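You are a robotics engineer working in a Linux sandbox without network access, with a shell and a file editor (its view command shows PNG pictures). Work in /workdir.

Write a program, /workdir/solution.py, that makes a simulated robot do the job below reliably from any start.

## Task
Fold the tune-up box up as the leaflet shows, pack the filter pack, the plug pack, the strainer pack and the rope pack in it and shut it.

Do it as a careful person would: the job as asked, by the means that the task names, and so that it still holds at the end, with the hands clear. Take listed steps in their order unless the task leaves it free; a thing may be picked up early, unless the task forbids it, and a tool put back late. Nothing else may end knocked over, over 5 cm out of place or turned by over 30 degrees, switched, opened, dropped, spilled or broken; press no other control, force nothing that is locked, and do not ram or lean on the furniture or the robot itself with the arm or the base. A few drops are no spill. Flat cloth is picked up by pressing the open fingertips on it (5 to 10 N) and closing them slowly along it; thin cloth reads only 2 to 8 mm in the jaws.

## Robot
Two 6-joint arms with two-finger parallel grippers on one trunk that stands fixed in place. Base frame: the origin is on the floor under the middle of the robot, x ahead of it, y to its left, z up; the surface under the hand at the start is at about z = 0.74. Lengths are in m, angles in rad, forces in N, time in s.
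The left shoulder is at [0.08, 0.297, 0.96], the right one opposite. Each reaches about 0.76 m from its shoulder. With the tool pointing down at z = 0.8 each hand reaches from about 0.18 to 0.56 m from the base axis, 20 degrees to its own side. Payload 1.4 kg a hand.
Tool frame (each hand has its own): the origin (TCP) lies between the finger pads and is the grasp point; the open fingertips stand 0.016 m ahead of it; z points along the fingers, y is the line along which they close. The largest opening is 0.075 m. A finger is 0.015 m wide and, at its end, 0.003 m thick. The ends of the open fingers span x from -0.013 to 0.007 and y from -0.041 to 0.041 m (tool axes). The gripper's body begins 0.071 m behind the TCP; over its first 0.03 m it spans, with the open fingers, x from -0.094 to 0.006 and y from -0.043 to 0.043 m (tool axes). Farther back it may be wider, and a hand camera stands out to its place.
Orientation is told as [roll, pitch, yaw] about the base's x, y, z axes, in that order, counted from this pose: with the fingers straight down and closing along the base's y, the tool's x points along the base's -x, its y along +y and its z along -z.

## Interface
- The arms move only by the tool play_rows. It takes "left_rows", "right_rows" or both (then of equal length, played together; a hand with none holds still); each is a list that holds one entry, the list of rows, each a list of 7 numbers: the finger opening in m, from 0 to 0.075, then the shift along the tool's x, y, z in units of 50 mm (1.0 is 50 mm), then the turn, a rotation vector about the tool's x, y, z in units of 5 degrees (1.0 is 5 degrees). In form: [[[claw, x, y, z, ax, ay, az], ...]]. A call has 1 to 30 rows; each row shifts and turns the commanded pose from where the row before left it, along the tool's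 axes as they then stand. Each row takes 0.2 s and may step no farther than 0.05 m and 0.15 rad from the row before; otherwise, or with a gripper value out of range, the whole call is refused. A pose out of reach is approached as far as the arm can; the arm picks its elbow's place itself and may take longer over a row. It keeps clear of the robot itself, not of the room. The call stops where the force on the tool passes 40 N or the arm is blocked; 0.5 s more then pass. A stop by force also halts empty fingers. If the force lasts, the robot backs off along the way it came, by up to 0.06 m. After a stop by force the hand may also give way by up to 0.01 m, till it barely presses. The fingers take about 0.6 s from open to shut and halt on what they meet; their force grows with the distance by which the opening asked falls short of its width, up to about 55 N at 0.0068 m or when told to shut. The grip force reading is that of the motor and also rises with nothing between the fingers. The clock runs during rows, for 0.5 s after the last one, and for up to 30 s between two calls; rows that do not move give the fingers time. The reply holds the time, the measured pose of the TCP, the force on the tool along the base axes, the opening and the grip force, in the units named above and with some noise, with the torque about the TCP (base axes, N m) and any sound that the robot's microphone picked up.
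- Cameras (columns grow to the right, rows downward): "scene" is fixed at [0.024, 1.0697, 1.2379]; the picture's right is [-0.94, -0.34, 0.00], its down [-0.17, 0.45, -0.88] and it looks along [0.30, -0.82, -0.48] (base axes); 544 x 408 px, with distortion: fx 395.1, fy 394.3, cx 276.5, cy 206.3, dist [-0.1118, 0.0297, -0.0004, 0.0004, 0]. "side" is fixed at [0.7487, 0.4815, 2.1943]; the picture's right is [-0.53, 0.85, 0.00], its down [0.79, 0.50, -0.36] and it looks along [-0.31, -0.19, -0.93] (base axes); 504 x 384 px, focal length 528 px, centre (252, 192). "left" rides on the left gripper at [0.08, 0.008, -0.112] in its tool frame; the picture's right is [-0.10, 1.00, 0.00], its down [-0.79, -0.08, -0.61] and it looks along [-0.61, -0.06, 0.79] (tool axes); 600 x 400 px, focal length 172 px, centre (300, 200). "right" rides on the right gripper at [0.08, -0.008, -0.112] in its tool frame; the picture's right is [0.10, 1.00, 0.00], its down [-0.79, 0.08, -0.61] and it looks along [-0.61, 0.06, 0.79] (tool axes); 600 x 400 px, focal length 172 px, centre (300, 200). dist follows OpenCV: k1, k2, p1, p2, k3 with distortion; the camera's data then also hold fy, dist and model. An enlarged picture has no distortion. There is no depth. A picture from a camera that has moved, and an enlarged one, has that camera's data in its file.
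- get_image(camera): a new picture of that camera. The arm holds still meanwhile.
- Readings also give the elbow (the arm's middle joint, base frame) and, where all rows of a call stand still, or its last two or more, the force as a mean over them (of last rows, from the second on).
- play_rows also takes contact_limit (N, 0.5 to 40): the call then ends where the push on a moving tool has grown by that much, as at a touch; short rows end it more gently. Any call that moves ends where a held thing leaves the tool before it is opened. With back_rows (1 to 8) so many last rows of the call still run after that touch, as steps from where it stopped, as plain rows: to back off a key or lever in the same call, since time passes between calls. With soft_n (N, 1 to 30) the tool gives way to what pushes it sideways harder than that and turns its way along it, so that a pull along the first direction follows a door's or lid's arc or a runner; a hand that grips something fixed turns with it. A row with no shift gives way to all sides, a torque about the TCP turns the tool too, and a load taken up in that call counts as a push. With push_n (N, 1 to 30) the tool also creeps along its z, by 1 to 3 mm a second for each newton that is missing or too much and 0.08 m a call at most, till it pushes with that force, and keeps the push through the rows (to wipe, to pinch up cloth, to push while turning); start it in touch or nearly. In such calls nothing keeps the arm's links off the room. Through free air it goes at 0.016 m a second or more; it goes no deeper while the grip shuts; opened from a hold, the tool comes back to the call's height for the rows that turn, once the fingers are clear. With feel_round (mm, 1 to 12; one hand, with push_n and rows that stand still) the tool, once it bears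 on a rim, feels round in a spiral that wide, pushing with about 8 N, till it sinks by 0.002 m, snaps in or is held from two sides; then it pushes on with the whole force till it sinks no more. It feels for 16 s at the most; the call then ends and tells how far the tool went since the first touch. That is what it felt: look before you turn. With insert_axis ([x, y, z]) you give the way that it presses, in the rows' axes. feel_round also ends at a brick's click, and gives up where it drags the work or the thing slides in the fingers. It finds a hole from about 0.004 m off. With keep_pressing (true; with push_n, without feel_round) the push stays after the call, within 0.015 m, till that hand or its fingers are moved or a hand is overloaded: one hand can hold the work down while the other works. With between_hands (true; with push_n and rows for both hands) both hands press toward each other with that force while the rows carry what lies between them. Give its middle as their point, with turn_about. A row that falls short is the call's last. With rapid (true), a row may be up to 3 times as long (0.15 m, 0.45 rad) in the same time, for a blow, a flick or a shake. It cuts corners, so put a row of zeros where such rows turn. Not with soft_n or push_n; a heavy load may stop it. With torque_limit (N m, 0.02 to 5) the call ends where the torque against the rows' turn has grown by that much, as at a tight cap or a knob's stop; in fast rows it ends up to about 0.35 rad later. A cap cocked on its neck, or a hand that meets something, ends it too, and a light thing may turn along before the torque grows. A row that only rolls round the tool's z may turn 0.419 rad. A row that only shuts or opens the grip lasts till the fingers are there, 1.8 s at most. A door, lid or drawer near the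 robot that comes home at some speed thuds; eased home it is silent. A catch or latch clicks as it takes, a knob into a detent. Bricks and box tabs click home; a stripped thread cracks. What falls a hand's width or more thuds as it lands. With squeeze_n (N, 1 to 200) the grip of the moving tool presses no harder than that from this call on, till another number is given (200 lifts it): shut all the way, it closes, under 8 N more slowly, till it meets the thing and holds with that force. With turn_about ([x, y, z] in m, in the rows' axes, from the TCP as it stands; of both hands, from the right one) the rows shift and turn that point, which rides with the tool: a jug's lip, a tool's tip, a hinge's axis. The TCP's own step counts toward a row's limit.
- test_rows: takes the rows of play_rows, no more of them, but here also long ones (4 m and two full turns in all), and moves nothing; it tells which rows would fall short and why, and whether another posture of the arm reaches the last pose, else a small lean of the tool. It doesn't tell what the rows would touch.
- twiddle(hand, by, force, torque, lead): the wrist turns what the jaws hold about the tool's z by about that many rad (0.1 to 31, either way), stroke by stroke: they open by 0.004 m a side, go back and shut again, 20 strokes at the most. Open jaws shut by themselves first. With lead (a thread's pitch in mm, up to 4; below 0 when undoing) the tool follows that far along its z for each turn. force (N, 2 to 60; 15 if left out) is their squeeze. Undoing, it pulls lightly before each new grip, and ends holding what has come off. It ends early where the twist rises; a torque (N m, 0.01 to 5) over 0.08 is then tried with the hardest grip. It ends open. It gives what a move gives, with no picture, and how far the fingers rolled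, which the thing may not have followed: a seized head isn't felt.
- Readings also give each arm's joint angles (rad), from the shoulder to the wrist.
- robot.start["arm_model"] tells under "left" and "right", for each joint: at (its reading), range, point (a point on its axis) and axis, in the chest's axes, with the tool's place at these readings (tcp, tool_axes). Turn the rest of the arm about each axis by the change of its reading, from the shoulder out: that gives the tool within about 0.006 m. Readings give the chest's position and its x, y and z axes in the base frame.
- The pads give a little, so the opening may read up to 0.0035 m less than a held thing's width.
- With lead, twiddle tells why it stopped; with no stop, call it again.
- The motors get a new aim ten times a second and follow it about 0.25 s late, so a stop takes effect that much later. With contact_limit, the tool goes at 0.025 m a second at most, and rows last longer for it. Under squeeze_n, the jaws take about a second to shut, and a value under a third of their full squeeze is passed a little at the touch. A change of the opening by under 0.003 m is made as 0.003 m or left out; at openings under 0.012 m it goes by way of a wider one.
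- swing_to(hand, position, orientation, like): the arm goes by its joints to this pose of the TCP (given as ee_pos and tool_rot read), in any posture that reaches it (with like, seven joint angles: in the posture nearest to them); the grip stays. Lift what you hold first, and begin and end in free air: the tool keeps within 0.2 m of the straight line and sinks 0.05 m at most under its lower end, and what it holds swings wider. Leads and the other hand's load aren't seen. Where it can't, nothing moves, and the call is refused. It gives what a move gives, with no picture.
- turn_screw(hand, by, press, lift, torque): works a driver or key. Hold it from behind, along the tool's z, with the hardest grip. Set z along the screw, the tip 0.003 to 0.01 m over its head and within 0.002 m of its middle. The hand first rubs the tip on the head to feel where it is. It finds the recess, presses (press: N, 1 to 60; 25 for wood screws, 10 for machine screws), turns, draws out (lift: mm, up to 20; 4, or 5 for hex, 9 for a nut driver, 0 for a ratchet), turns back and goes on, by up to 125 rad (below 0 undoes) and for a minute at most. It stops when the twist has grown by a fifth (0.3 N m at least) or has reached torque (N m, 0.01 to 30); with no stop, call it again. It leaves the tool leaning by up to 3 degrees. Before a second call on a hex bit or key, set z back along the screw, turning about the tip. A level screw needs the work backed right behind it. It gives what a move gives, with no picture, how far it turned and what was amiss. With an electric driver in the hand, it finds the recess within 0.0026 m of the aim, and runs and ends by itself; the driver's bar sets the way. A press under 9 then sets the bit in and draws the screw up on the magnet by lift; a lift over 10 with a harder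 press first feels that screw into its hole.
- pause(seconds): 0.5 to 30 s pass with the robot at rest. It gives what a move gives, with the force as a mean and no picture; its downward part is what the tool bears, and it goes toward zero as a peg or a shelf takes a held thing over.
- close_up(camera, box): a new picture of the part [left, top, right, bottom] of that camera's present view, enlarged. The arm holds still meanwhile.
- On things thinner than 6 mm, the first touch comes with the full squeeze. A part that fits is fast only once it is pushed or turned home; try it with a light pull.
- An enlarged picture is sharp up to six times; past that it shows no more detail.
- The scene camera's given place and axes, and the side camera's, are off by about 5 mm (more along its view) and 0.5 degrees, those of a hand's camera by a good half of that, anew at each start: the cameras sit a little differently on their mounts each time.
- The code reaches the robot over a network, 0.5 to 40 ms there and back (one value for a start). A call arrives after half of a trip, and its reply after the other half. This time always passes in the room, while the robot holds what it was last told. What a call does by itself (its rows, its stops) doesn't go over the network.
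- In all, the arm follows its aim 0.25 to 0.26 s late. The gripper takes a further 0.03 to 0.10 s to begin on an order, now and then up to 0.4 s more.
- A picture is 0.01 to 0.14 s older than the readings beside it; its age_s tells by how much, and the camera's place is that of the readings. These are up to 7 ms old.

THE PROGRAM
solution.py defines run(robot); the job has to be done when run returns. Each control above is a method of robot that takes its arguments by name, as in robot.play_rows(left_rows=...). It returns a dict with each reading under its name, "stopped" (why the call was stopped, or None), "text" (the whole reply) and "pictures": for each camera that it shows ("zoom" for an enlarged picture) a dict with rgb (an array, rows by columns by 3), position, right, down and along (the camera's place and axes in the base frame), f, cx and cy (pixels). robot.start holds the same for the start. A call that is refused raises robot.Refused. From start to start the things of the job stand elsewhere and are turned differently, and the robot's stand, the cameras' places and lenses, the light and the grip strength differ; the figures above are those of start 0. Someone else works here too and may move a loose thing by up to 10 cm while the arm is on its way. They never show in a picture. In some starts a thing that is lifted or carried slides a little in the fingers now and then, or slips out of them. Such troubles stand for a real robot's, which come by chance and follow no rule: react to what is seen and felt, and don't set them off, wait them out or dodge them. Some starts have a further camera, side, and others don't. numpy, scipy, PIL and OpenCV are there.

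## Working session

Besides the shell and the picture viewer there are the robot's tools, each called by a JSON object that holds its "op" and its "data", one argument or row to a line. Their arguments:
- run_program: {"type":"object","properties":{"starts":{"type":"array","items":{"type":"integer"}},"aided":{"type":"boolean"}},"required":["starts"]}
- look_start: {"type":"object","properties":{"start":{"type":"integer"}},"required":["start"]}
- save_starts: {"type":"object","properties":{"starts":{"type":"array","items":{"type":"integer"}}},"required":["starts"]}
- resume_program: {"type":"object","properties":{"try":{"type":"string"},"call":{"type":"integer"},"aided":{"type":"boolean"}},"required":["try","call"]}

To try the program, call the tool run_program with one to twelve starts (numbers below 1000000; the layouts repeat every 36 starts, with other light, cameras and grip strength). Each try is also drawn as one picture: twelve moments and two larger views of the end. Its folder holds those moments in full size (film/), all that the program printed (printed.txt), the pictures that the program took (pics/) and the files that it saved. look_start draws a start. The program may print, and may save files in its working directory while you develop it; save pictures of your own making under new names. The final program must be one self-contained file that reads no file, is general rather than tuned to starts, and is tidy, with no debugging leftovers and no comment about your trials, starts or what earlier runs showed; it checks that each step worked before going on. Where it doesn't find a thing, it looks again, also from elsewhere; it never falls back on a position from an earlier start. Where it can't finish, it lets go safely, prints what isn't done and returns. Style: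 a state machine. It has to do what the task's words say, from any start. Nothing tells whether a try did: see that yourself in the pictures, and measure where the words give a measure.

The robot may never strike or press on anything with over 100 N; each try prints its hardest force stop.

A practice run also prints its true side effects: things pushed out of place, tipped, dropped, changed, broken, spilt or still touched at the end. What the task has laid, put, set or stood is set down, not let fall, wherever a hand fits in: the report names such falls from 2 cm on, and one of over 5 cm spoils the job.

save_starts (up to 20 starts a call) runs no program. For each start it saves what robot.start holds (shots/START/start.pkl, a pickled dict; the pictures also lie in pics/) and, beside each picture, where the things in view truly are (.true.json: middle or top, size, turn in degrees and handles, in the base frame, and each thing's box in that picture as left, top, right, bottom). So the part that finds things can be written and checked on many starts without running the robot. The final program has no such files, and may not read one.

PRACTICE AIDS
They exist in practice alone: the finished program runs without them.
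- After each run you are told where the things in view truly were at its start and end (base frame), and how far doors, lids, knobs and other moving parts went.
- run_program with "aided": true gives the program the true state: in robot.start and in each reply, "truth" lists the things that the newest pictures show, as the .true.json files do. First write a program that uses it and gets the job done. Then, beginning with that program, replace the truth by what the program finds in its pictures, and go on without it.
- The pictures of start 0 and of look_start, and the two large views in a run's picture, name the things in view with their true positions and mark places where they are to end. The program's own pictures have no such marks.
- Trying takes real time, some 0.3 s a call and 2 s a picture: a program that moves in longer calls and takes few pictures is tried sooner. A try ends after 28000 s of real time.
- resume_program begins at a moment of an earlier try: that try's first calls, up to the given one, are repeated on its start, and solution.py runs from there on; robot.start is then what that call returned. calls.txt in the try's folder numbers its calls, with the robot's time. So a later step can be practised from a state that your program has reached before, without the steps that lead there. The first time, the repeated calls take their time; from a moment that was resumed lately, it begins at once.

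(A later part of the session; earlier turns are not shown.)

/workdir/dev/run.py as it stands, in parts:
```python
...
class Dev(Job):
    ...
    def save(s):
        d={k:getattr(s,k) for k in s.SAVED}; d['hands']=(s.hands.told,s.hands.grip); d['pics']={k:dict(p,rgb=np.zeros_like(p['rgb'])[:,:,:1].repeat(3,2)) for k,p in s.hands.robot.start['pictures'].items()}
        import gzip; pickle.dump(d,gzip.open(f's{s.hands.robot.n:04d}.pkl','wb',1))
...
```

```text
truly, parts that move: tune-up box left side turns from 90 (shut) to 0 (open) degrees: 0 at the start, 0 to 139.3 on the way, 90.8 at the end; tune-up box left front ear turns from 90 (shut) to 0 (open) degrees: -0 at the start, -6.7 to 140.3 on the way, 89.6 at the end; tune-up box left back ear turns from 90 (shut) to 0 (open) degrees: 0 at the start, -6.8 to 135.8 on the way, 89.5 at the end; tune-up box front wall turns from 90 (shut) to 0 (open) degrees: -0 at the start, -0.1 to 90.7 on the way, 89.5 at the end; tune-up box inner wall turns from 90 (shut) to 0 (open) degrees: -0 at the start, -0.4 to 120.7 on the way, 97.5 at the end; tune-up box wall top turns from 90 (shut) to 0 (open) degrees: -0 at the start, -0 to 82.4 on the way, 81.7 at the end; tune-up box back wall turns from 90 (shut) to 0 (open) degrees: -0 at the start, -0.2 to 90.5 on the way, 87.7 at the end; tune-up box left lid wing turns from 90 (shut) to 0 (open) degrees: 0 at the start, 0 to 156.9 on the way, 93.4 at the end
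The box is folded, packed and shut.

start 219: the program ran to its end; ended at 1584 s after 997 calls; force stops 2, the hardest at 49 N; side effects: none; picture: runs/141_start219/film.png
truly, at the start (base frame, m): tune-up box middle [0.398, 0.047, 0.741], turned 8.0 degrees; filter pack middle [0.348, -0.268, 0.753], turned -137.0 degrees; tune-up box inside top [0.398, 0.049, 0.743], turned 8.0 degrees; plug pack middle [0.463, -0.219, 0.752], turned 44.0 degrees; strainer pack middle [0.611, 0.101, 0.754], turned 136.0 degrees; rope pack middle [0.67, -0.192, 0.752], turned -39.0 degrees; tune-up box left back ear middle [0.26, 0.141, 0.741], turned to 0.0 degrees (shut 90.0, open 0.0); tune-up box left side middle [0.276, 0.03, 0.741], turned to 0.0 degrees (shut 90.0, open 0.0); tune-up box back wall middle [0.382, 0.159, 0.741], turned to -0.0 degrees (shut 90.0, open 0.0); tune-up box left lid wing middle [0.254, 0.254, 0.741], turned to 0.0 degrees (shut 90.0, open 0.0); tune-up box lid middle [0.366, 0.266, 0.741], turned to 0.0 degrees (shut 90.0, open 0.0); tune-up box left front ear middle [0.292, -0.082, 0.741], turned to -0.0 degrees (shut 90.0, open 0.0); tune-up box front wall middle [0.414, -0.065, 0.741], turned to -0.0 degrees (shut 90.0, open 0.0); tune-up box right back ear middle [0.504, 0.176, 0.741], turned to 0.0 degrees (shut 90.0, open 0.0); tune-up box inner wall middle [0.422, -0.124, 0.741], turned to -0.0 degrees (shut 90.0, open 0.0); tune-up box right side middle [0.52, 0.065, 0.741], turned to 0.0 degrees (shut 90.0, open 0.0)
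truly, at the end (base frame, m): tune-up box middle [0.372, -0.001, 0.741], turned 0.0 degrees; filter pack middle [0.394, -0.032, 0.756], turned -180.0 degrees; tune-up box inside top [0.372, 0.001, 0.743], turned 0.0 degrees; plug pack middle [0.316, -0.027, 0.755], turned 89.0 degrees; strainer pack middle [0.329, 0.046, 0.758], turned 180.0 degrees; rope pack middle [0.41, 0.036, 0.755], turned 0.0 degrees; tune-up box left front ear middle [0.305, -0.085, 0.768], turned to 89.6 degrees (shut 90.0, open 0.0); tune-up box left back ear middle [0.304, 0.082, 0.768], turned to 89.5 degrees (shut 90.0, open 0.0); tune-up box wall top middle [0.372, -0.084, 0.795], turned to 79.3 degrees (shut 90.0, open 0.0); tune-up box front wall middle [0.372, -0.088, 0.768], turned to 89.6 degrees (shut 90.0, open 0.0); tune-up box back wall middle [0.371, 0.087, 0.768], turned to 87.7 degrees (shut 90.0, open 0.0); tune-up box inner wall middle [0.372, -0.081, 0.77], turned to 99.8 degrees (shut 90.0, open 0.0); tune-up box lid flap middle [0.372, -0.076, 0.768], turned to 85.9 degrees (shut 90.0, open 0.0); tune-up box right front ear middle [0.439, -0.084, 0.768], turned to 89.6 degrees (shut 90.0, open 0.0); tune-up box left lid wing middle [0.281, 0.003, 0.771], turned to 93.0 degrees (shut 90.0, open 0.0); tune-up box left side middle [0.275, -0.001, 0.768], turned to 89.9 degrees (shut 90.0, open 0.0)
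truly, parts that move: tune-up box left back ear turns from 90 (shut) to 0 (open) degrees: 0 at the start, -3.5 to 141.4 on the way, 89.5 at the end; tune-up box left side turns from 90 (shut) to 0 (open) degrees: 0 at the start, 0 to 136.9 on the way, 89.9 at the end; tune-up box back wall turns from 90 (shut) to 0 (open) degrees: -0 at the start, -0.1 to 90.5 on the way, 87.7 at the end; tune-up box left lid wing turns from 90 (shut) to 0 (open) degrees: 0 at the start, 0 to 156.8 on the way, 93 at the end; tune-up box lid turns from 90 (shut) to 0 (open) degrees: 0 at the start, -1.3 to 94 on the way, 94 at the end; tune-up box left front ear turns from 90 (shut) to 0 (open) degrees: -0 at the start, -3.4 to 138.8 on the way, 89.6 at the end; tune-up box front wall turns from 90 (shut) to 0 (open) degrees: -0 at the start, -0.1 to 92.2 on the way, 89.6 at the end; tune-up box right back ear turns from 90 (shut) to 0 (open) degrees: 0 at the start, -4.1 to 136.1 on the way, 89.8 at the end
make_room: the plug pack is not in the fingers
fold_lid_edges: the arm was stopped: stopped in row 2 (left hand): the force on the tool passed its limit at 49 N (the readings are from after the stop); the commanded pose is now the measured one
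pack: the arm was stopped: stopped in row 3 (right hand): the force on the tool passed its limit at 49 N (the readings are from after the stop); the commanded pose is now the measured one
The box is folded, packed and shut.

start 220: the program ran to its end; ended at 1573 s after 1001 calls; force stops 1, the hardest at 40 N; side effects: none; picture: runs/141_start220/film.png
truly, at the start (base frame, m): tune-up box middle [0.298, 0.097, 0.741], turned 1.0 degrees; filter pack middle [0.349, -0.167, 0.753], turned 23.0 degrees; tune-up box inside top [0.298, 0.099, 0.743], turned 1.0 degrees; plug pack middle [0.458, -0.183, 0.752], turned -67.0 degrees; strainer pack middle [0.506, -0.09, 0.754], turned -19.0 degrees; rope pack middle [0.556, -0.212, 0.752], turned 162.0 degrees; tune-up box back wall middle [0.296, 0.21, 0.741], turned to -0.0 degrees (shut 90.0, open 0.0); tune-up box right side middle [0.421, 0.099, 0.741], turned to 0.0 degrees (shut 90.0, open 0.0); tune-up box front wall middle [0.3, -0.016, 0.741], turned to -0.0 degrees (shut 90.0, open 0.0); tune-up box left side middle [0.175, 0.095, 0.741], turned to 0.0 degrees (shut 90.0, open 0.0); tune-up box right back ear middle [0.419, 0.211, 0.741], turned to 0.0 degrees (shut 90.0, open 0.0); tune-up box wall top middle [0.3, -0.046, 0.741], turned to -0.0 degrees (shut 90.0, open 0.0); tune-up box left back ear middle [0.173, 0.208, 0.741], turned to 0.0 degrees (shut 90.0, open 0.0); tune-up box right front ear middle [0.423, -0.014, 0.741], turned to -0.0 degrees (shut 90.0, open 0.0); tune-up box left front ear middle [0.177, -0.017, 0.741], turned to -0.0 degrees (shut 90.0, open 0.0); tune-up box inner wall middle [0.301, -0.076, 0.741], turned to -0.0 degrees (shut 90.0, open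 0.0)
truly, at the end (base frame, m): tune-up box middle [0.359, -0.004, 0.741], turned -9.0 degrees; filter pack middle [0.376, -0.037, 0.756], turned -9.0 degrees; tune-up box inside top [0.359, -0.002, 0.743], turned -9.0 degrees; strainer pack middle [0.337, 0.057, 0.757], turned 171.0 degrees; rope pack middle [0.406, 0.025, 0.755], turned 171.0 degrees; tune-up box wall top middle [0.346, -0.086, 0.795], turned to 82.5 degrees (shut 90.0, open 0.0); tune-up box left back ear middle [0.305, 0.089, 0.768], turned to 89.5 degrees (shut 90.0, open 0.0); tune-up box front wall middle [0.345, -0.089, 0.768], turned to 89.5 degrees (shut 90.0, open 0.0); tune-up box left front ear middle [0.279, -0.076, 0.768], turned to 89.6 degrees (shut 90.0, open 0.0); tune-up box inner wall middle [0.346, -0.082, 0.769], turned to 96.6 degrees (shut 90.0, open 0.0); tune-up box lid flap middle [0.347, -0.078, 0.767], turned to 85.7 degrees (shut 90.0, open 0.0); tune-up box back wall middle [0.372, 0.083, 0.768], turned to 87.7 degrees (shut 90.0, open 0.0); tune-up box right front ear middle [0.412, -0.096, 0.768], turned to 89.6 degrees (shut 90.0, open 0.0); tune-up box right back ear middle [0.438, 0.068, 0.768], turned to 89.7 degrees (shut 90.0, open 0.0); tune-up box left lid wing middle [0.269, 0.015, 0.771], turned to 90.9 degrees (shut 90.0, open 0.0); tune-up box left side middle [0.263, 0.011, 0.768], turned to 90.2 degrees (shut 90.0, open 0.0)
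truly, parts that move: tune-up box back wall turns from 90 (shut) to 0 (open) degrees: -0 at the start, -0.3 to 90.5 on the way, 87.7 at the end; tune-up box right side turns from 90 (shut) to 0 (open) degrees: 0 at the start, 0 to 137.4 on the way, 89.6 at the end; tune-up box front wall turns from 90 (shut) to 0 (open) degrees: -0 at the start, -0.1 to 92.8 on the way, 89.5 at the end; tune-up box left side turns from 90 (shut) to 0 (open) degrees: 0 at the start, 0 to 136.9 on the way, 90.2 at the end; tune-up box right back ear turns from 90 (shut) to 0 (open) degrees: 0 at the start, -4.1 to 138.8 on the way, 89.7 at the end; tune-up box wall top turns from 90 (shut) to 0 (open) degrees: -0 at the start, -0 to 82.8 on the way, 82.5 at the end; tune-up box left back ear turns from 90 (shut) to 0 (open) degrees: 0 at the start, -3.5 to 143.5 on the way, 89.5 at the end; tune-up box right front ear turns from 90 (shut) to 0 (open) degrees: -0 at the start, -4 to 142.3 on the way, 89.6 at the end
make_room: the plug pack is not where it was
roll_front_wall: a pose is out of the arm's reach
pack: the arm was stopped on its way: stopped in row 19 (right hand): the held thing left the tool; the commanded pose is now the measured one
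The box is folded, packed and shut.

start 221: the program ran to its end; ended at 1597 s after 973 calls; force stops 0; side effects: none; picture: runs/141_start221/film.png
truly, at the start (base frame, m): tune-up box middle [0.534, 0.224, 0.741], turned 19.0 degrees; filter pack middle [0.471, -0.102, 0.753], turned 166.0 degrees; tune-up box inside top [0.533, 0.226, 0.743], turned 19.0 degrees; plug pack middle [0.592, -0.051, 0.752], turned -124.0 degrees; strainer pack middle [0.389, -0.009, 0.754], turned -49.0 degrees; rope pack middle [0.728, -0.019, 0.752], turned 1.0 degrees; tune-up box left side middle [0.417, 0.184, 0.741], turned to 0.0 degrees (shut 90.0, open 0.0); tune-up box left back ear middle [0.381, 0.291, 0.741], turned to 0.0 degrees (shut 90.0, open 0.0); tune-up box left front ear middle [0.454, 0.078, 0.741], turned to -0.0 degrees (shut 90.0, open 0.0); tune-up box left lid wing middle [0.354, 0.4, 0.741], turned to 0.0 degrees (shut 90.0, open 0.0); tune-up box back wall middle [0.497, 0.331, 0.741], turned to -0.0 degrees (shut 90.0, open 0.0); tune-up box front wall middle [0.57, 0.117, 0.741], turned to -0.0 degrees (shut 90.0, open 0.0); tune-up box wall top middle [0.58, 0.089, 0.741], turned to -0.0 degrees (shut 90.0, open 0.0); tune-up box inner wall middle [0.59, 0.061, 0.741], turned to -0.0 degrees (shut 90.0, open 0.0); tune-up box lid middle [0.462, 0.433, 0.741], turned to 0.0 degrees (shut 90.0, open 0.0)
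truly, at the end (base frame, m): tune-up box middle [0.427, -0.048, 0.741], turned 3.0 degrees; filter pack middle [0.454, -0.076, 0.756], turned -178.0 degrees; tune-up box inside top [0.427, -0.046, 0.743], turned 3.0 degrees; plug pack middle [0.382, -0.06, 0.755], turned -87.0 degrees; strainer pack middle [0.402, 0.006, 0.757], turned 3.0 degrees; rope pack middle [0.476, -0.011, 0.755], turned 93.0 degrees; tune-up box left front ear middle [0.364, -0.134, 0.768], turned to 89.6 degrees (shut 90.0, open 0.0); tune-up box wall top middle [0.431, -0.131, 0.795], turned to 79.9 degrees (shut 90.0, open 0.0); tune-up box front wall middle [0.431, -0.134, 0.768], turned to 89.6 degrees (shut 90.0, open 0.0); tune-up box inner wall middle [0.431, -0.127, 0.77], turned to 99.2 degrees (shut 90.0, open 0.0); tune-up box lid flap middle [0.431, -0.123, 0.768], turned to 86.0 degrees (shut 90.0, open 0.0); tune-up box left side middle [0.331, -0.052, 0.768], turned to 90.0 degrees (shut 90.0, open 0.0); tune-up box left lid wing middle [0.336, -0.048, 0.772], turned to 92.7 degrees (shut 90.0, open 0.0); tune-up box right front ear middle [0.498, -0.128, 0.768], turned to 89.6 degrees (shut 90.0, open 0.0); tune-up box left back ear middle [0.356, 0.033, 0.768], turned to 89.5 degrees (shut 90.0, open 0.0); tune-up box lid middle [0.427, -0.041, 0.792], turned to 93.8 degrees (shut 90.0, open 0.0)
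truly, parts that move: tune-up box left side turns from 90 (shut) to 0 (open) degrees: 0 at the start, 0 to 137.9 on the way, 90 at the end; tune-up box left back ear turns from 90 (shut) to 0 (open) degrees: 0 at the start, -5 to 140.8 on the way, 89.5 at the end; tune-up box left front ear turns from 90 (shut) to 0 (open) degrees: -0 at the start, -4.9 to 142 on the way, 89.6 at the end; tune-up box left lid wing turns from 90 (shut) to 0 (open) degrees: 0 at the start, 0 to 157.1 on the way, 92.7 at the end; tune-up box back wall turns from 90 (shut) to 0 (open) degrees: -0 at the start, -0 to 90.5 on the way, 87.7 at the end; tune-up box front wall turns from 90 (shut) to 0 (open) degrees: -0 at the start, -0.1 to 91 on the way, 89.6 at the end; tune-up box wall top turns from 90 (shut) to 0 (open) degrees: -0 at the start, -0 to 80.1 on the way, 79.9 at the end; tune-up box inner wall turns from 90 (shut) to 0 (open) degrees: -0 at the start, -0.1 to 123.9 on the way, 99.2 at the end
The box is folded, packed and shut.

start 222: the program ran to its end; ended at 1502 s after 919 calls; force stops 0; side effects: none; picture: runs/141_start222/film.png
truly, at the start (base frame, m): tune-up box middle [0.324, 0.154, 0.741], turned -6.0 degrees; filter pack middle [0.325, -0.245, 0.753], turned 82.0 degrees; tune-up box inside top [0.324, 0.156, 0.743], turned -6.0 degrees; plug pack middle [0.539, -0.08, 0.752], turned -18.0 degrees; strainer pack middle [0.381, -0.118, 0.754], turned 69.0 degrees; rope pack middle [0.285, -0.118, 0.752], turned 126.0 degrees; tune-up box back wall middle [0.336, 0.267, 0.741], turned to -0.0 degrees (shut 90.0, open 0.0); tune-up box right side middle [0.447, 0.142, 0.741], turned to 0.0 degrees (shut 90.0, open 0.0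); tune-up box right back ear middle [0.458, 0.254, 0.741], turned to 0.0 degrees (shut 90.0, open 0.0); tune-up box front wall middle [0.312, 0.042, 0.741], turned to -0.0 degrees (shut 90.0, open 0.0); tune-up box left side middle [0.201, 0.167, 0.741], turned to 0.0 degrees (shut 90.0, open 0.0); tune-up box right front ear middle [0.435, 0.03, 0.741], turned to -0.0 degrees (shut 90.0, open 0.0); tune-up box wall top middle [0.309, 0.012, 0.741], turned to -0.0 degrees (shut 90.0, open 0.0); tune-up box left back ear middle [0.213, 0.279, 0.741], turned to 0.0 degrees (shut 90.0, open 0.0); tune-up box inner wall middle [0.306, -0.017, 0.741], turned to -0.0 degrees (shut 90.0, open 0.0); tune-up box lid middle [0.347, 0.375, 0.741], turned to 0.0 degrees (shut 90.0, open 0.0)
truly, at the end (base frame, m): tune-up box middle [0.381, -0.013, 0.741], turned 1.0 degrees; filter pack middle [0.407, -0.045, 0.756], turned 1.0 degrees; tune-up box inside top [0.381, -0.012, 0.743], turned 1.0 degrees; plug pack middle [0.323, -0.03, 0.755], turned 92.0 degrees; strainer pack middle [0.342, 0.038, 0.757], turned 1.0 degrees; rope pack middle [0.421, 0.023, 0.755], turned 1.0 degrees; tune-up box left front ear middle [0.316, -0.098, 0.768], turned to 89.6 degrees (shut 90.0, open 0.0); tune-up box wall top middle [0.383, -0.097, 0.795], turned to 83.7 degrees (shut 90.0, open 0.0); tune-up box front wall middle [0.383, -0.1, 0.768], turned to 89.5 degrees (shut 90.0, open 0.0); tune-up box inner wall middle [0.383, -0.093, 0.769], turned to 95.5 degrees (shut 90.0, open 0.0); tune-up box left back ear middle [0.313, 0.069, 0.768], turned to 89.5 degrees (shut 90.0, open 0.0); tune-up box back wall middle [0.38, 0.074, 0.768], turned to 87.7 degrees (shut 90.0, open 0.0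); tune-up box right front ear middle [0.45, -0.095, 0.768], turned to 89.6 degrees (shut 90.0, open 0.0); tune-up box left side middle [0.285, -0.015, 0.768], turned to 90.5 degrees (shut 90.0, open 0.0); tune-up box left lid wing middle [0.29, -0.011, 0.772], turned to 92.3 degrees (shut 90.0, open 0.0); tune-up box lid middle [0.381, -0.006, 0.792], turned to 93.7 degrees (shut 90.0, open 0.0)
truly, parts that move: tune-up box back wall turns from 90 (shut) to 0 (open) degrees: -0 at the start, -0.1 to 90.5 on the way, 87.7 at the end; tune-up box right side turns from 90 (shut) to 0 (open) degrees: 0 at the start, 0 to 137.5 on the way, 89.5 at the end; tune-up box right back ear turns from 90 (shut) to 0 (open) degrees: 0 at the start, -4.3 to 144.2 on the way, 89.6 at the end; tune-up box front wall turns from 90 (shut) to 0 (open) degrees: -0 at the start, -0.1 to 91.2 on the way, 89.5 at the end; tune-up box left side turns from 90 (shut) to 0 (open) degrees: 0 at the start, 0 to 138.8 on the way, 90.5 at the end; tune-up box right front ear turns from 90 (shut) to 0 (open) degrees: -0 at the start, -4.2 to 146.5 on the way, 89.6 at the end; tune-up box wall top turns from 90 (shut) to 0 (open) degrees: -0 at the start, -0 to 83.9 on the way, 83.7 at the end; tune-up box left back ear turns from 90 (shut) to 0 (open) degrees: 0 at the start, -6.3 to 139.2 on the way, 89.5 at the end
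The box is folded, packed and shut.

start 223: the program ran to its end; ended at 1422 s after 881 calls; force stops 0; side effects: none; picture: runs/141_start223/film.png
truly, at the start (base frame, m): tune-up box middle [0.379, 0.281, 0.741], turned 22.0 degrees; filter pack middle [0.344, -0.07, 0.753], turned 161.0 degrees; tune-up box inside top [0.379, 0.282, 0.743], turned 22.0 degrees; plug pack middle [0.534, -0.187, 0.752], turned 104.0 degrees; strainer pack middle [0.411, 0.009, 0.754], turned -168.0 degrees; rope pack middle [0.552, -0.013, 0.752], turned -172.0 degrees; tune-up box left front ear middle [0.307, 0.13, 0.741], turned to -0.0 degrees (shut 90.0, open 0.0); tune-up box left side middle [0.265, 0.235, 0.741], turned to 0.0 degrees (shut 90.0, open 0.0); tune-up box front wall middle [0.421, 0.175, 0.741], turned to -0.0 degrees (shut 90.0, open 0.0); tune-up box wall top middle [0.432, 0.148, 0.741], turned to -0.0 degrees (shut 90.0, open 0.0); tune-up box inner wall middle [0.443, 0.12, 0.741], turned to -0.0 degrees (shut 90.0, open 0.0); tune-up box left back ear middle [0.223, 0.339, 0.741], turned to 0.0 degrees (shut 90.0, open 0.0); tune-up box back wall middle [0.337, 0.386, 0.741], turned to -0.0 degrees (shut 90.0, open 0.0); tune-up box right front ear middle [0.535, 0.222, 0.741], turned to -0.0 degrees (shut 90.0, open 0.0); tune-up box right side middle [0.493, 0.326, 0.741], turned to 0.0 degrees (shut 90.0, open 0.0); tune-up box left lid wing middle [0.191, 0.447, 0.741], turned to 0.0 degrees (shut 90.0, open 0.0)
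truly, at the end (base frame, m): tune-up box middle [0.377, 0.008, 0.741], turned 0.0 degrees; filter pack middle [0.4, -0.022, 0.756], turned 180.0 degrees; tune-up box inside top [0.377, 0.009, 0.743], turned 0.0 degrees; plug pack middle [0.321, -0.011, 0.755], turned 89.0 degrees; strainer pack middle [0.336, 0.061, 0.757], turned -180.0 degrees; rope pack middle [0.418, 0.044, 0.755], turned 180.0 degrees; tune-up box left back ear middle [0.31, 0.091, 0.768], turned to 89.5 degrees (shut 90.0, open 0.0); tune-up box left front ear middle [0.309, -0.075, 0.768], turned to 89.6 degrees (shut 90.0, open 0.0); tune-up box back wall middle [0.377, 0.095, 0.768], turned to 87.7 degrees (shut 90.0, open 0.0); tune-up box wall top middle [0.376, -0.076, 0.795], turned to 81.7 degrees (shut 90.0, open 0.0); tune-up box front wall middle [0.376, -0.079, 0.768], turned to 89.5 degrees (shut 90.0, open 0.0); tune-up box inner wall middle [0.376, -0.072, 0.769], turned to 97.5 degrees (shut 90.0, open 0.0); tune-up box lid flap middle [0.376, -0.068, 0.767], turned to 85.8 degrees (shut 90.0, open 0.0); tune-up box right back ear middle [0.445, 0.091, 0.768], turned to 89.7 degrees (shut 90.0, open 0.0); tune-up box right front ear middle [0.444, -0.076, 0.768], turned to 89.6 degrees (shut 90.0, open 0.0); tune-up box left lid wing middle [0.285, 0.012, 0.771], turned to 91.8 degrees (shut 90.0, open 0.0)
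truly, parts that move: tune-up box left front ear turns from 90 (shut) to 0 (open) degrees: -0 at the start, -3.9 to 138.1 on the way, 89.6 at the end; tune-up box left side turns from 90 (shut) to 0 (open) degrees: 0 at the start, 0 to 137.2 on the way, 90.2 at the end; tune-up box front wall turns from 90 (shut) to 0 (open) degrees: -0 at the start, -0.1 to 90.9 on the way, 89.5 at the end; tune-up box wall top turns from 90 (shut) to 0 (open) degrees: -0 at the start, -0 to 81.9 on the way, 81.7 at the end; tune-up box inner wall turns from 90 (shut) to 0 (open) degrees: -0 at the start, -0 to 121.3 on the way, 97.5 at the end; tune-up box left back ear turns from 90 (shut) to 0 (open) degrees: 0 at the start, -4 to 141 on the way, 89.5 at the end; tune-up box back wall turns from 90 (shut) to 0 (open) degrees: -0 at the start, -0.3 to 90.5 on the way, 87.7 at the end; tune-up box right front ear turns from 90 (shut) to 0 (open) degrees: -0 at the start, -4.3 to 144.2 on the way, 89.6 at the end
The box is folded, packed and shut.

start 224: the program ran to its end; ended at 1477 s after 882 calls; force stops 0; side effects: none; picture: runs/141_start224/film.png
truly, at the start (base frame, m): tune-up box middle [0.452, 0.157, 0.741], turned 15.0 degrees; filter pack middle [0.327, -0.216, 0.753], turned -94.0 degrees; tune-up box inside top [0.451, 0.159, 0.743], turned 15.0 degrees; plug pack middle [0.59, -0.083, 0.752], turned 9.0 degrees; strainer pack middle [0.541, -0.201, 0.754], turned 44.0 degrees; rope pack middle [0.516, -0.363, 0.752], turned -31.0 degrees; tune-up box left side middle [0.333, 0.125, 0.741], turned to 0.0 degrees (shut 90.0, open 0.0); tune-up box left front ear middle [0.363, 0.016, 0.741], turned to -0.0 degrees (shut 90.0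, open 0.0); tune-up box left back ear middle [0.303, 0.233, 0.741], turned to 0.0 degrees (shut 90.0, open 0.0); tune-up box front wall middle [0.482, 0.048, 0.741], turned to -0.0 degrees (shut 90.0, open 0.0); tune-up box wall top middle [0.49, 0.019, 0.741], turned to -0.0 degrees (shut 90.0, open 0.0); tune-up box inner wall middle [0.497, -0.009, 0.741], turned to -0.0 degrees (shut 90.0, open 0.0); tune-up box back wall middle [0.422, 0.266, 0.741], turned to -0.0 degrees (shut 90.0, open 0.0); tune-up box left lid wing middle [0.284, 0.344, 0.741], turned to 0.0 degrees (shut 90.0, open 0.0); tune-up box right side middle [0.571, 0.19, 0.741], turned to 0.0 degrees (shut 90.0, open 0.0); tune-up box right front ear middle [0.6, 0.081, 0.741], turned to -0.0 degrees (shut 90.0, open 0.0)
truly, at the end (base frame, m): tune-up box middle [0.444, -0.036, 0.741], turned 20.0 degrees; filter pack middle [0.476, -0.058, 0.756], turned -160.0 degrees; tune-up box inside top [0.443, -0.035, 0.743], turned 20.0 degrees; plug pack middle [0.398, -0.069, 0.755], turned -70.0 degrees; strainer pack middle [0.389, 0.002, 0.757], turned 20.0 degrees; rope pack middle [0.47, 0.011, 0.755], turned 20.0 degrees; tune-up box left front ear middle [0.41, -0.138, 0.768], turned to 89.6 degrees (shut 90.0, open 0.0); tune-up box left side middle [0.353, -0.07, 0.768], turned to 89.7 degrees (shut 90.0, open 0.0); tune-up box left lid wing middle [0.355, -0.064, 0.77], turned to 88.1 degrees (shut 90.0, open 0.0); tune-up box wall top middle [0.473, -0.115, 0.795], turned to 81.7 degrees (shut 90.0, open 0.0); tune-up box front wall middle [0.474, -0.118, 0.768], turned to 89.5 degrees (shut 90.0, open 0.0); tune-up box inner wall middle [0.471, -0.111, 0.769], turned to 97.5 degrees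 (shut 90.0, open 0.0); tune-up box lid flap middle [0.47, -0.107, 0.766], turned to 85.2 degrees (shut 90.0, open 0.0); tune-up box back wall middle [0.414, 0.046, 0.768], turned to 87.8 degrees (shut 90.0, open 0.0); tune-up box left back ear middle [0.352, 0.019, 0.768], turned to 89.5 degrees (shut 90.0, open 0.0); tune-up box right back ear middle [0.479, 0.065, 0.768], turned to 89.8 degrees (shut 90.0, open 0.0)
truly, parts that move: tune-up box left side turns from 90 (shut) to 0 (open) degrees: 0 at the start, 0 to 138 on the way, 89.7 at the end; tune-up box left front ear turns from 90 (shut) to 0 (open) degrees: -0 at the start, -5.1 to 137.6 on the way, 89.6 at the end; tune-up box left back ear turns from 90 (shut) to 0 (open) degrees: 0 at the start, -5.2 to 142.1 on the way, 89.5 at the end; tune-up box front wall turns from 90 (shut) to 0 (open) degrees: -0 at the start, -0.1 to 91.2 on the way, 89.5 at the end; tune-up box wall top turns from 90 (shut) to 0 (open) degrees: -0 at the start, -0 to 81.9 on the way, 81.7 at the end; tune-up box inner wall turns from 90 (shut) to 0 (open) degrees: -0 at the start, -0.2 to 121.7 on the way, 97.5 at the end; tune-up box back wall turns from 90 (shut) to 0 (open) degrees: -0 at the start, -0.2 to 90.5 on the way, 87.8 at the end; tune-up box left lid wing turns from 90 (shut) to 0 (open) degrees: 0 at the start, 0 to 148.1 on the way, 88.1 at the end
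The box is folded, packed and shut.

start 225: the program ran to its end; ended at 1492 s after 932 calls; force stops 1, the hardest at 44 N; side effects: none; picture: runs/141_start225/film.png
truly, at the start (base frame, m): tune-up box middle [0.43, 0.15, 0.741], turned -16.0 degrees; filter pack middle [0.3, -0.176, 0.753], turned 85.0 degrees; tune-up box inside top [0.431, 0.152, 0.743], turned -16.0 degrees; plug pack middle [0.404, -0.249, 0.752], turned 180.0 degrees; strainer pack middle [0.418, -0.309, 0.754], turned -3.0 degrees; rope pack middle [0.634, -0.11, 0.752], turned -145.0 degrees; tune-up box left front ear middle [0.281, 0.076, 0.741], turned to -0.0 degrees (shut 90.0, open 0.0); tune-up box left side middle [0.312, 0.184, 0.741], turned to 0.0 degrees (shut 90.0, open 0.0); tune-up box front wall middle [0.4, 0.041, 0.741], turned to -0.0 degrees (shut 90.0, open 0.0); tune-up box wall top middle [0.391, 0.013, 0.741], turned to -0.0 degrees (shut 90.0, open 0.0); tune-up box inner wall middle [0.383, -0.016, 0.741], turned to -0.0 degrees (shut 90.0, open 0.0); tune-up box left back ear middle [0.342, 0.292, 0.741], turned to 0.0 degrees (shut 90.0, open 0.0); tune-up box back wall middle [0.461, 0.259, 0.741], turned to -0.0 degrees (shut 90.0, open 0.0); tune-up box right front ear middle [0.518, 0.009, 0.741], turned to -0.0 degrees (shut 90.0, open 0.0); tune-up box right side middle [0.549, 0.117, 0.741], turned to 0.0 degrees (shut 90.0, open 0.0); tune-up box right back ear middle [0.579, 0.225, 0.741], turned to 0.0 degrees (shut 90.0, open 0.0)
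truly, at the end (base frame, m): tune-up box middle [0.382, -0.024, 0.741], turned 1.0 degrees; filter pack middle [0.405, -0.052, 0.756], turned 0.0 degrees; tune-up box inside top [0.382, -0.022, 0.743], turned 1.0 degrees; plug pack middle [0.324, -0.04, 0.755], turned -89.0 degrees; strainer pack middle [0.343, 0.03, 0.757], turned 1.0 degrees; rope pack middle [0.42, 0.012, 0.755], turned -180.0 degrees; tune-up box left front ear middle [0.316, -0.108, 0.768], turned to 89.6 degrees (shut 90.0, open 0.0); tune-up box wall top middle [0.383, -0.107, 0.795], turned to 87.7 degrees (shut 90.0, open 0.0); tune-up box front wall middle [0.383, -0.111, 0.768], turned to 89.5 degrees (shut 90.0, open 0.0); tune-up box inner wall middle [0.383, -0.104, 0.769], turned to 91.5 degrees (shut 90.0, open 0.0); tune-up box lid flap middle [0.383, -0.099, 0.768], turned to 85.9 degrees (shut 90.0, open 0.0); tune-up box left back ear middle [0.314, 0.059, 0.768], turned to 89.5 degrees (shut 90.0, open 0.0); tune-up box right front ear middle [0.45, -0.106, 0.768], turned to 89.6 degrees (shut 90.0, open 0.0); tune-up box back wall middle [0.38, 0.064, 0.768], turned to 87.7 degrees (shut 90.0, open 0.0); tune-up box left side middle [0.285, -0.025, 0.768], turned to 90.7 degrees (shut 90.0, open 0.0); tune-up box left lid wing middle [0.29, -0.021, 0.771], turned to 92.2 degrees (shut 90.0, open 0.0)
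truly, parts that move: tune-up box left front ear turns from 90 (shut) to 0 (open) degrees: -0 at the start, -3.5 to 139.9 on the way, 89.6 at the end; tune-up box left side turns from 90 (shut) to 0 (open) degrees: 0 at the start, 0 to 137 on the way, 90.7 at the end; tune-up box front wall turns from 90 (shut) to 0 (open) degrees: -0 at the start, -0.1 to 91 on the way, 89.5 at the end; tune-up box wall top turns from 90 (shut) to 0 (open) degrees: -0 at the start, -0 to 89.1 on the way, 87.7 at the end; tune-up box inner wall turns from 90 (shut) to 0 (open) degrees: -0 at the start, -0 to 121.8 on the way, 91.5 at the end; tune-up box left back ear turns from 90 (shut) to 0 (open) degrees: 0 at the start, -3.6 to 139.2 on the way, 89.5 at the end; tune-up box back wall turns from 90 (shut) to 0 (open) degrees: -0 at the start, -0.2 to 90.5 on the way, 87.7 at the end; tune-up box right front ear turns from 90 (shut) to 0 (open) degrees: -0 at the start, -4.7 to 146.5 on the way, 89.6 at the end
make_room: the plug pack is not in the fingers
fold_lid_edges: the arm was stopped: stopped in row 3 (left hand): the force on the tool passed its limit at 44 N (the readings are from after the stop); the commanded pose is now the measured one
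The box is folded, packed and shut.
```

```bash
cd /workdir; cmp solution.py dev/solution_141.py && echo same; ls runs/141_start216 runs/141_start216/film runs/141_start220 runs/141_start220/film; for s in 216 220; do cat runs/141_start$s/printed.txt; done
```

```text
same
runs/141_start216:
calls.txt
film
film.png
pics
printed.txt
solution.py

runs/141_start216/film:
00_0s.png
01_40s.png
02_103s.png
03_161s.png
04_241s.png
05_344s.png
06_507s.png
07_630s.png
08_779s.png
09_960s.png
10_1254s.png
11_1532s.png

runs/141_start220:
calls.txt
film
film.png
pics
printed.txt
solution.py

runs/141_start220/film:
00_0s.png
01_42s.png
02_102s.png
03_143s.png
04_235s.png
05_361s.png
06_557s.png
07_686s.png
08_841s.png
09_1042s.png
10_1352s.png
11_1573s.png
raise_sides: the arm was stopped: stopped in row 3 (left hand): the force on the tool passed its limit at 40 N (the readings are from after the stop); the commanded pose is now the measured one
The box is folded, packed and shut.
make_room: the plug pack is not where it was
roll_front_wall: a pose is out of the arm's reach
pack: the arm was stopped on its way: stopped in row 19 (right hand): the held thing left the tool; the commanded pose is now the measured one
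The box is folded, packed and shut.
```

View /workdir/runs/141_start216/film.png

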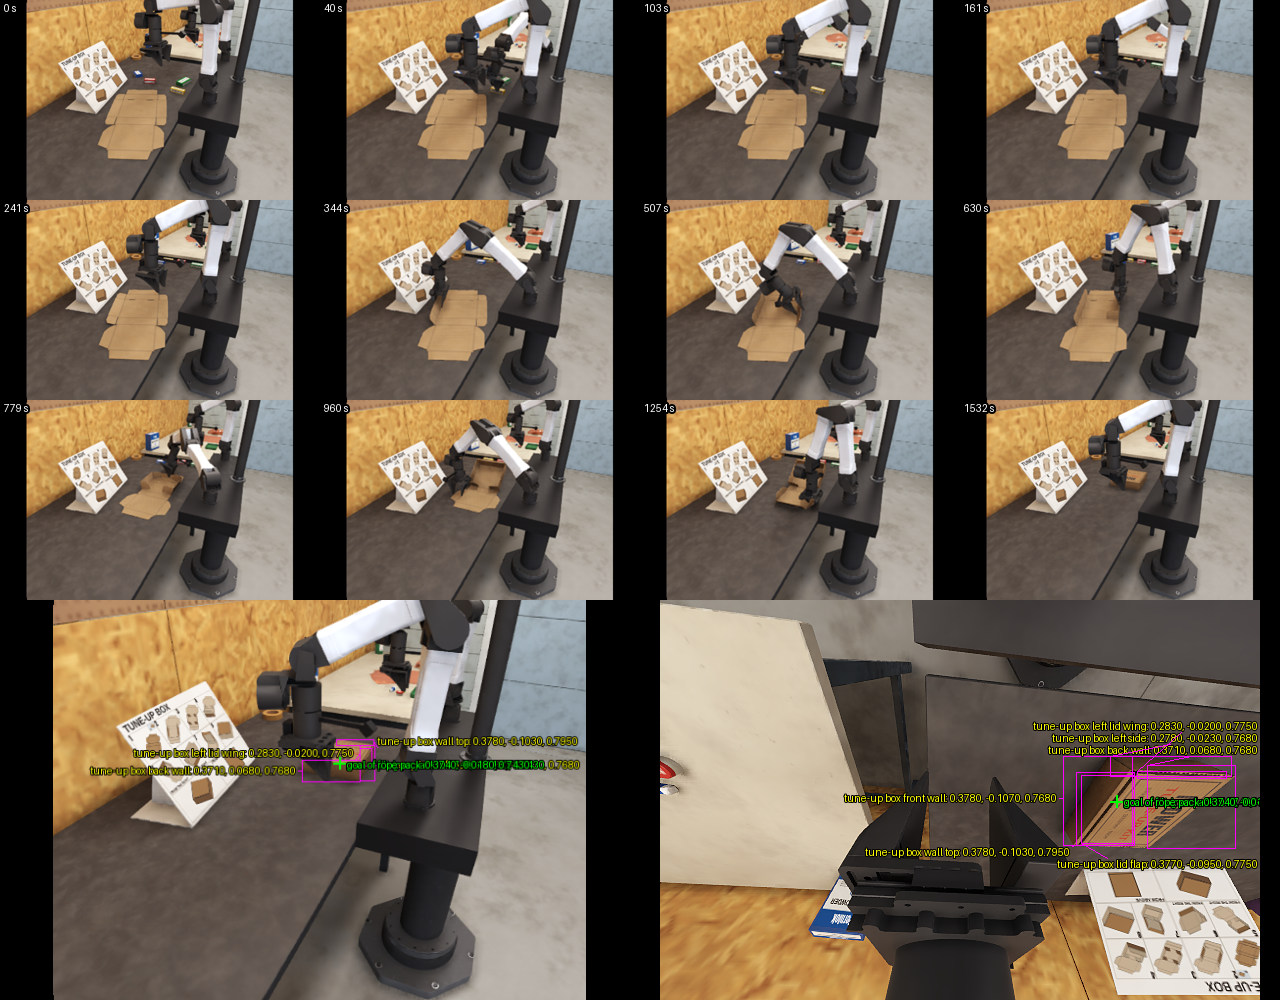

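View /workdir/runs/141_start220/film.png

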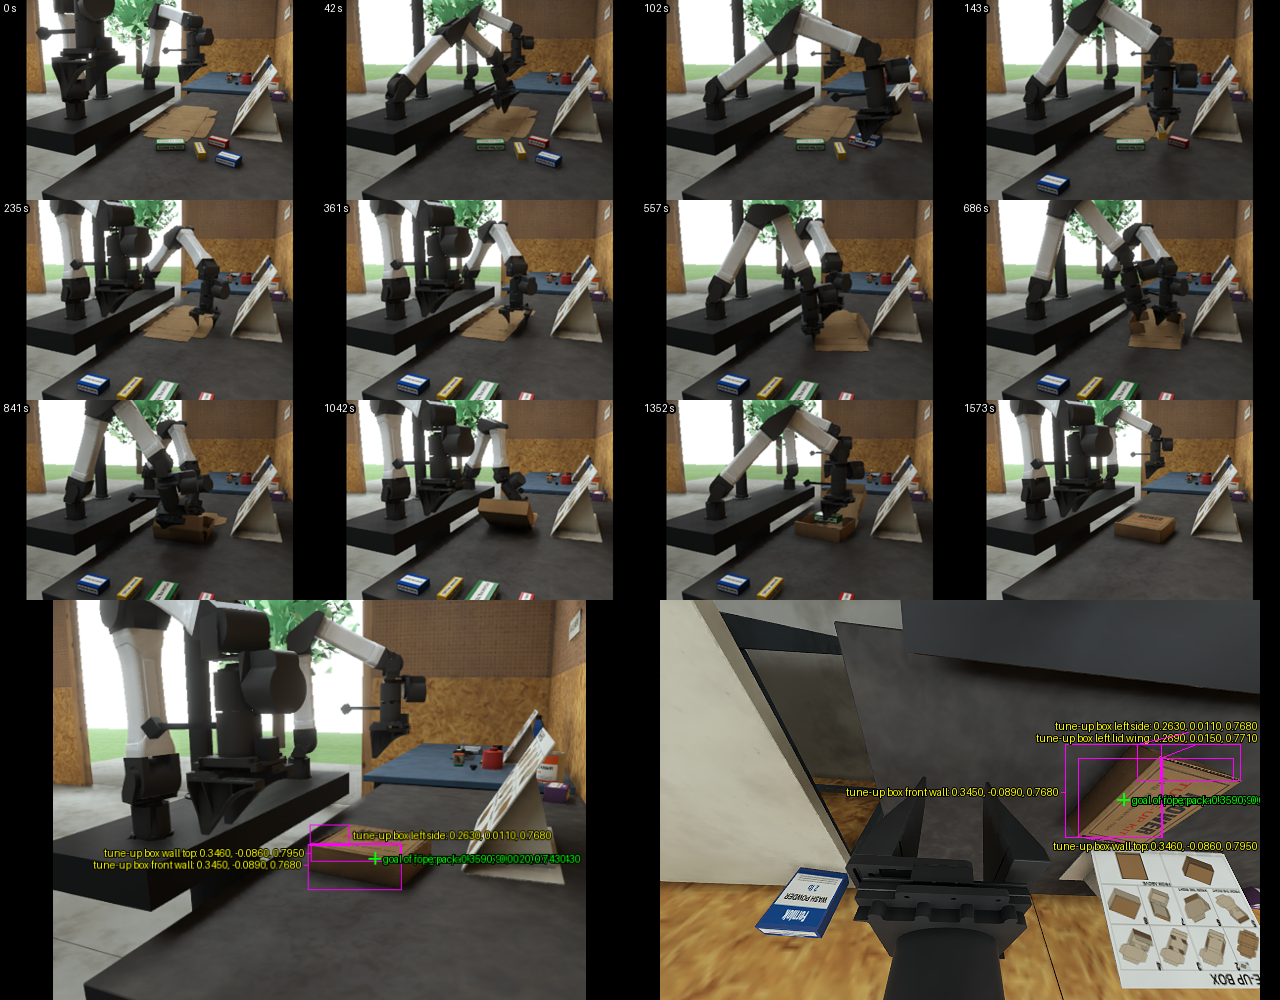

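```bash
cd /workdir/runs/141_start220; ls pics | grep png | tail -40 | tr '\n' ' '; echo; grep -n "left the tool" calls.txt | cut -c1-200; tail -130 calls.txt | cut -c1-90 | grep -n "get_image\|close_up" | head -40
```

```text
800_left.png 801_zoom.png 805_right.png 813_right.png 814_zoom.png 817_left.png 843_left.png 844_zoom.png 847_left.png 867_left.png 868_zoom.png 870_left.png 890_left.png 891_zoom.png 893_left.png 907_left.png 908_zoom.png 911_left.png 919_left.png 920_zoom.png 923_right.png 931_right.png 932_right.png 941_right.png 943_right.png 951_right.png 952_right.png 963_right.png 964_zoom.png 967_right.png 977_zoom.png 978_left.png 979_right.png 980_scene.png 981_zoom.png 982_scene.png 984_right.png 992_right.png 993_zoom.png 994_right.png 
3:874 1350.2 s get_image
4:875 1350.4 s get_image
12:883 1359.8 s get_image
14:885 1364.5 s get_image
22:893 1382.8 s get_image
23:894 1382.9 s get_image
34:905 1394.4 s get_image
35:906 1394.6 s close_up
38:909 1402.9 s get_image
48:919 1423.2 s close_up
49:920 1423.3 s get_image
50:921 1423.3 s get_image
51:922 1424.5 s get_image
52:923 1424.6 s close_up
53:924 1424.7 s get_image
55:926 1429.6 s get_image
63:934 1446.9 s get_image
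64:935 1447.0 s close_up
65:936 1447.2 s get_image
73:944 1456.1 s get_image
75:946 1461.6 s get_image
83:954 1479.7 s get_image
84:955 1479.8 s get_image
92:963 1488.5 s get_image
94:965 1493.3 s get_image
100:971 1500.7 s get_image
128:999 1573.3 s close_up
129:1000 1573.4 s get_image
130:1001 1573.4 s get_image
```

```bash
cd /workdir; cat > /tmp/last.py <<'E'
import sys,glob,os
from PIL import Image, ImageDraw
run=sys.argv[1]; n=int(sys.argv[2]); out=sys.argv[3]
fs=sorted(glob.glob(f'runs/{run}/pics/*.png'),key=lambda f:int(os.path.basename(f).split('_')[0]))[-n:]
W,H=450,300
im=Image.new('RGB',(W*4,H*((len(fs)+3)//4)))
for i,f in enumerate(fs):
    a=Image.open(f).convert('RGB'); a.thumbnail((W,H)); ImageDraw.Draw(a).text((4,4),os.path.basename(f),fill=(255,255,0))
    im.paste(a,((i%4)*W,(i//4)*H))
im.save(out)
E
python3 /tmp/last.py 141_start220 16 /tmp/last220.png
```

```text
(no output)
```

View /tmp/last220.png

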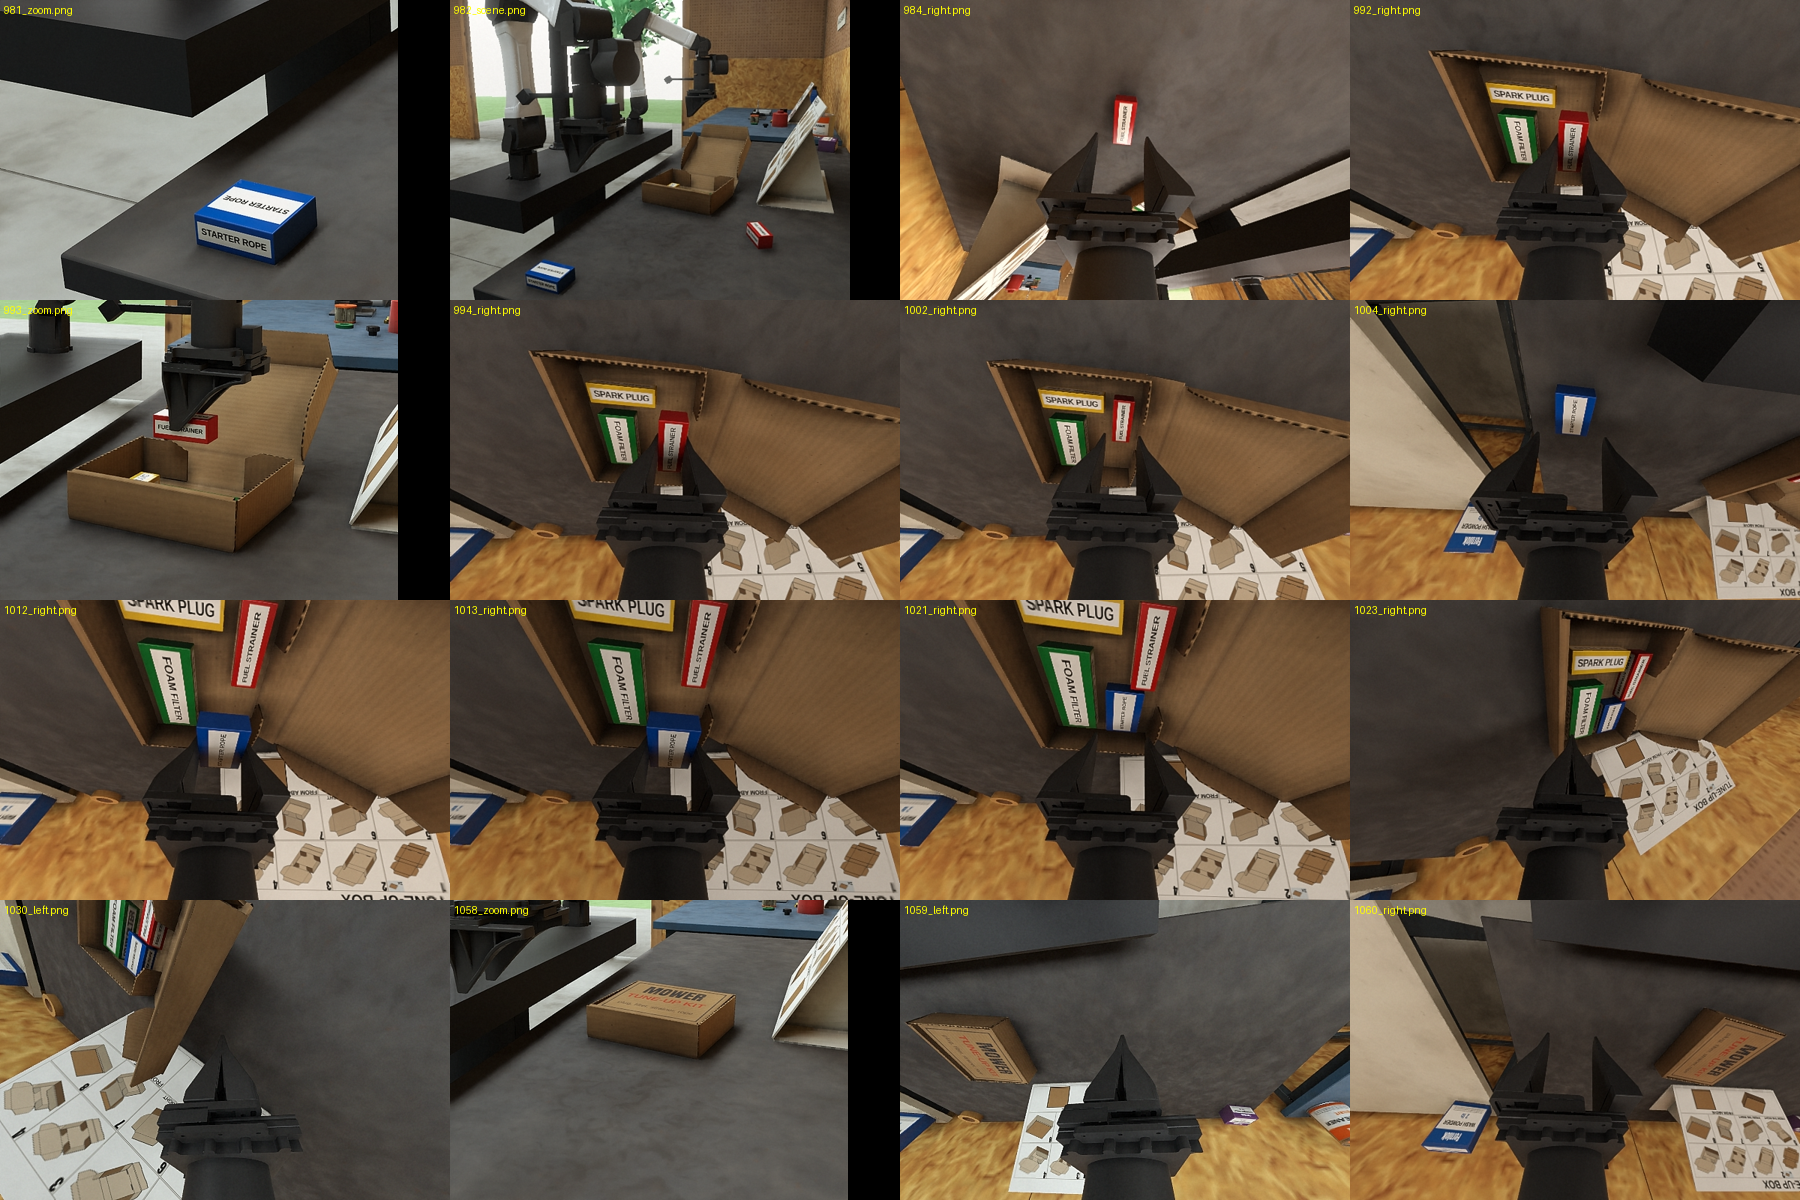

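```bash
cd /workdir; cat > /tmp/ends.py <<'E'
import sys,glob,os
from PIL import Image, ImageDraw
runs=sys.argv[2:]; out=sys.argv[1]
W,H=450,320
im=Image.new('RGB',(W*4,H*len(runs)))
for r,run in enumerate(runs):
    fs=sorted(glob.glob(f'runs/{run}/pics/*.png'),key=lambda f:int(os.path.basename(f).split('_')[0]))
    pre=[f for f in fs[:-3] if 'right' in f][-1]
    for i,f in enumerate([pre]+fs[-3:]):
        a=Image.open(f).convert('RGB'); a.thumbnail((W,H)); ImageDraw.Draw(a).text((4,4),run+' '+os.path.basename(f),fill=(255,255,0))
        im.paste(a,(i*W,r*H))
im.save(out)
E
python3 /tmp/ends.py /tmp/endsA.png 141_start216 141_start217 141_start218 141_start219 141_start221; python3 /tmp/ends.py /tmp/endsB.png 141_start222 141_start223 141_start224 141_start225
```

```text
(no output)
```

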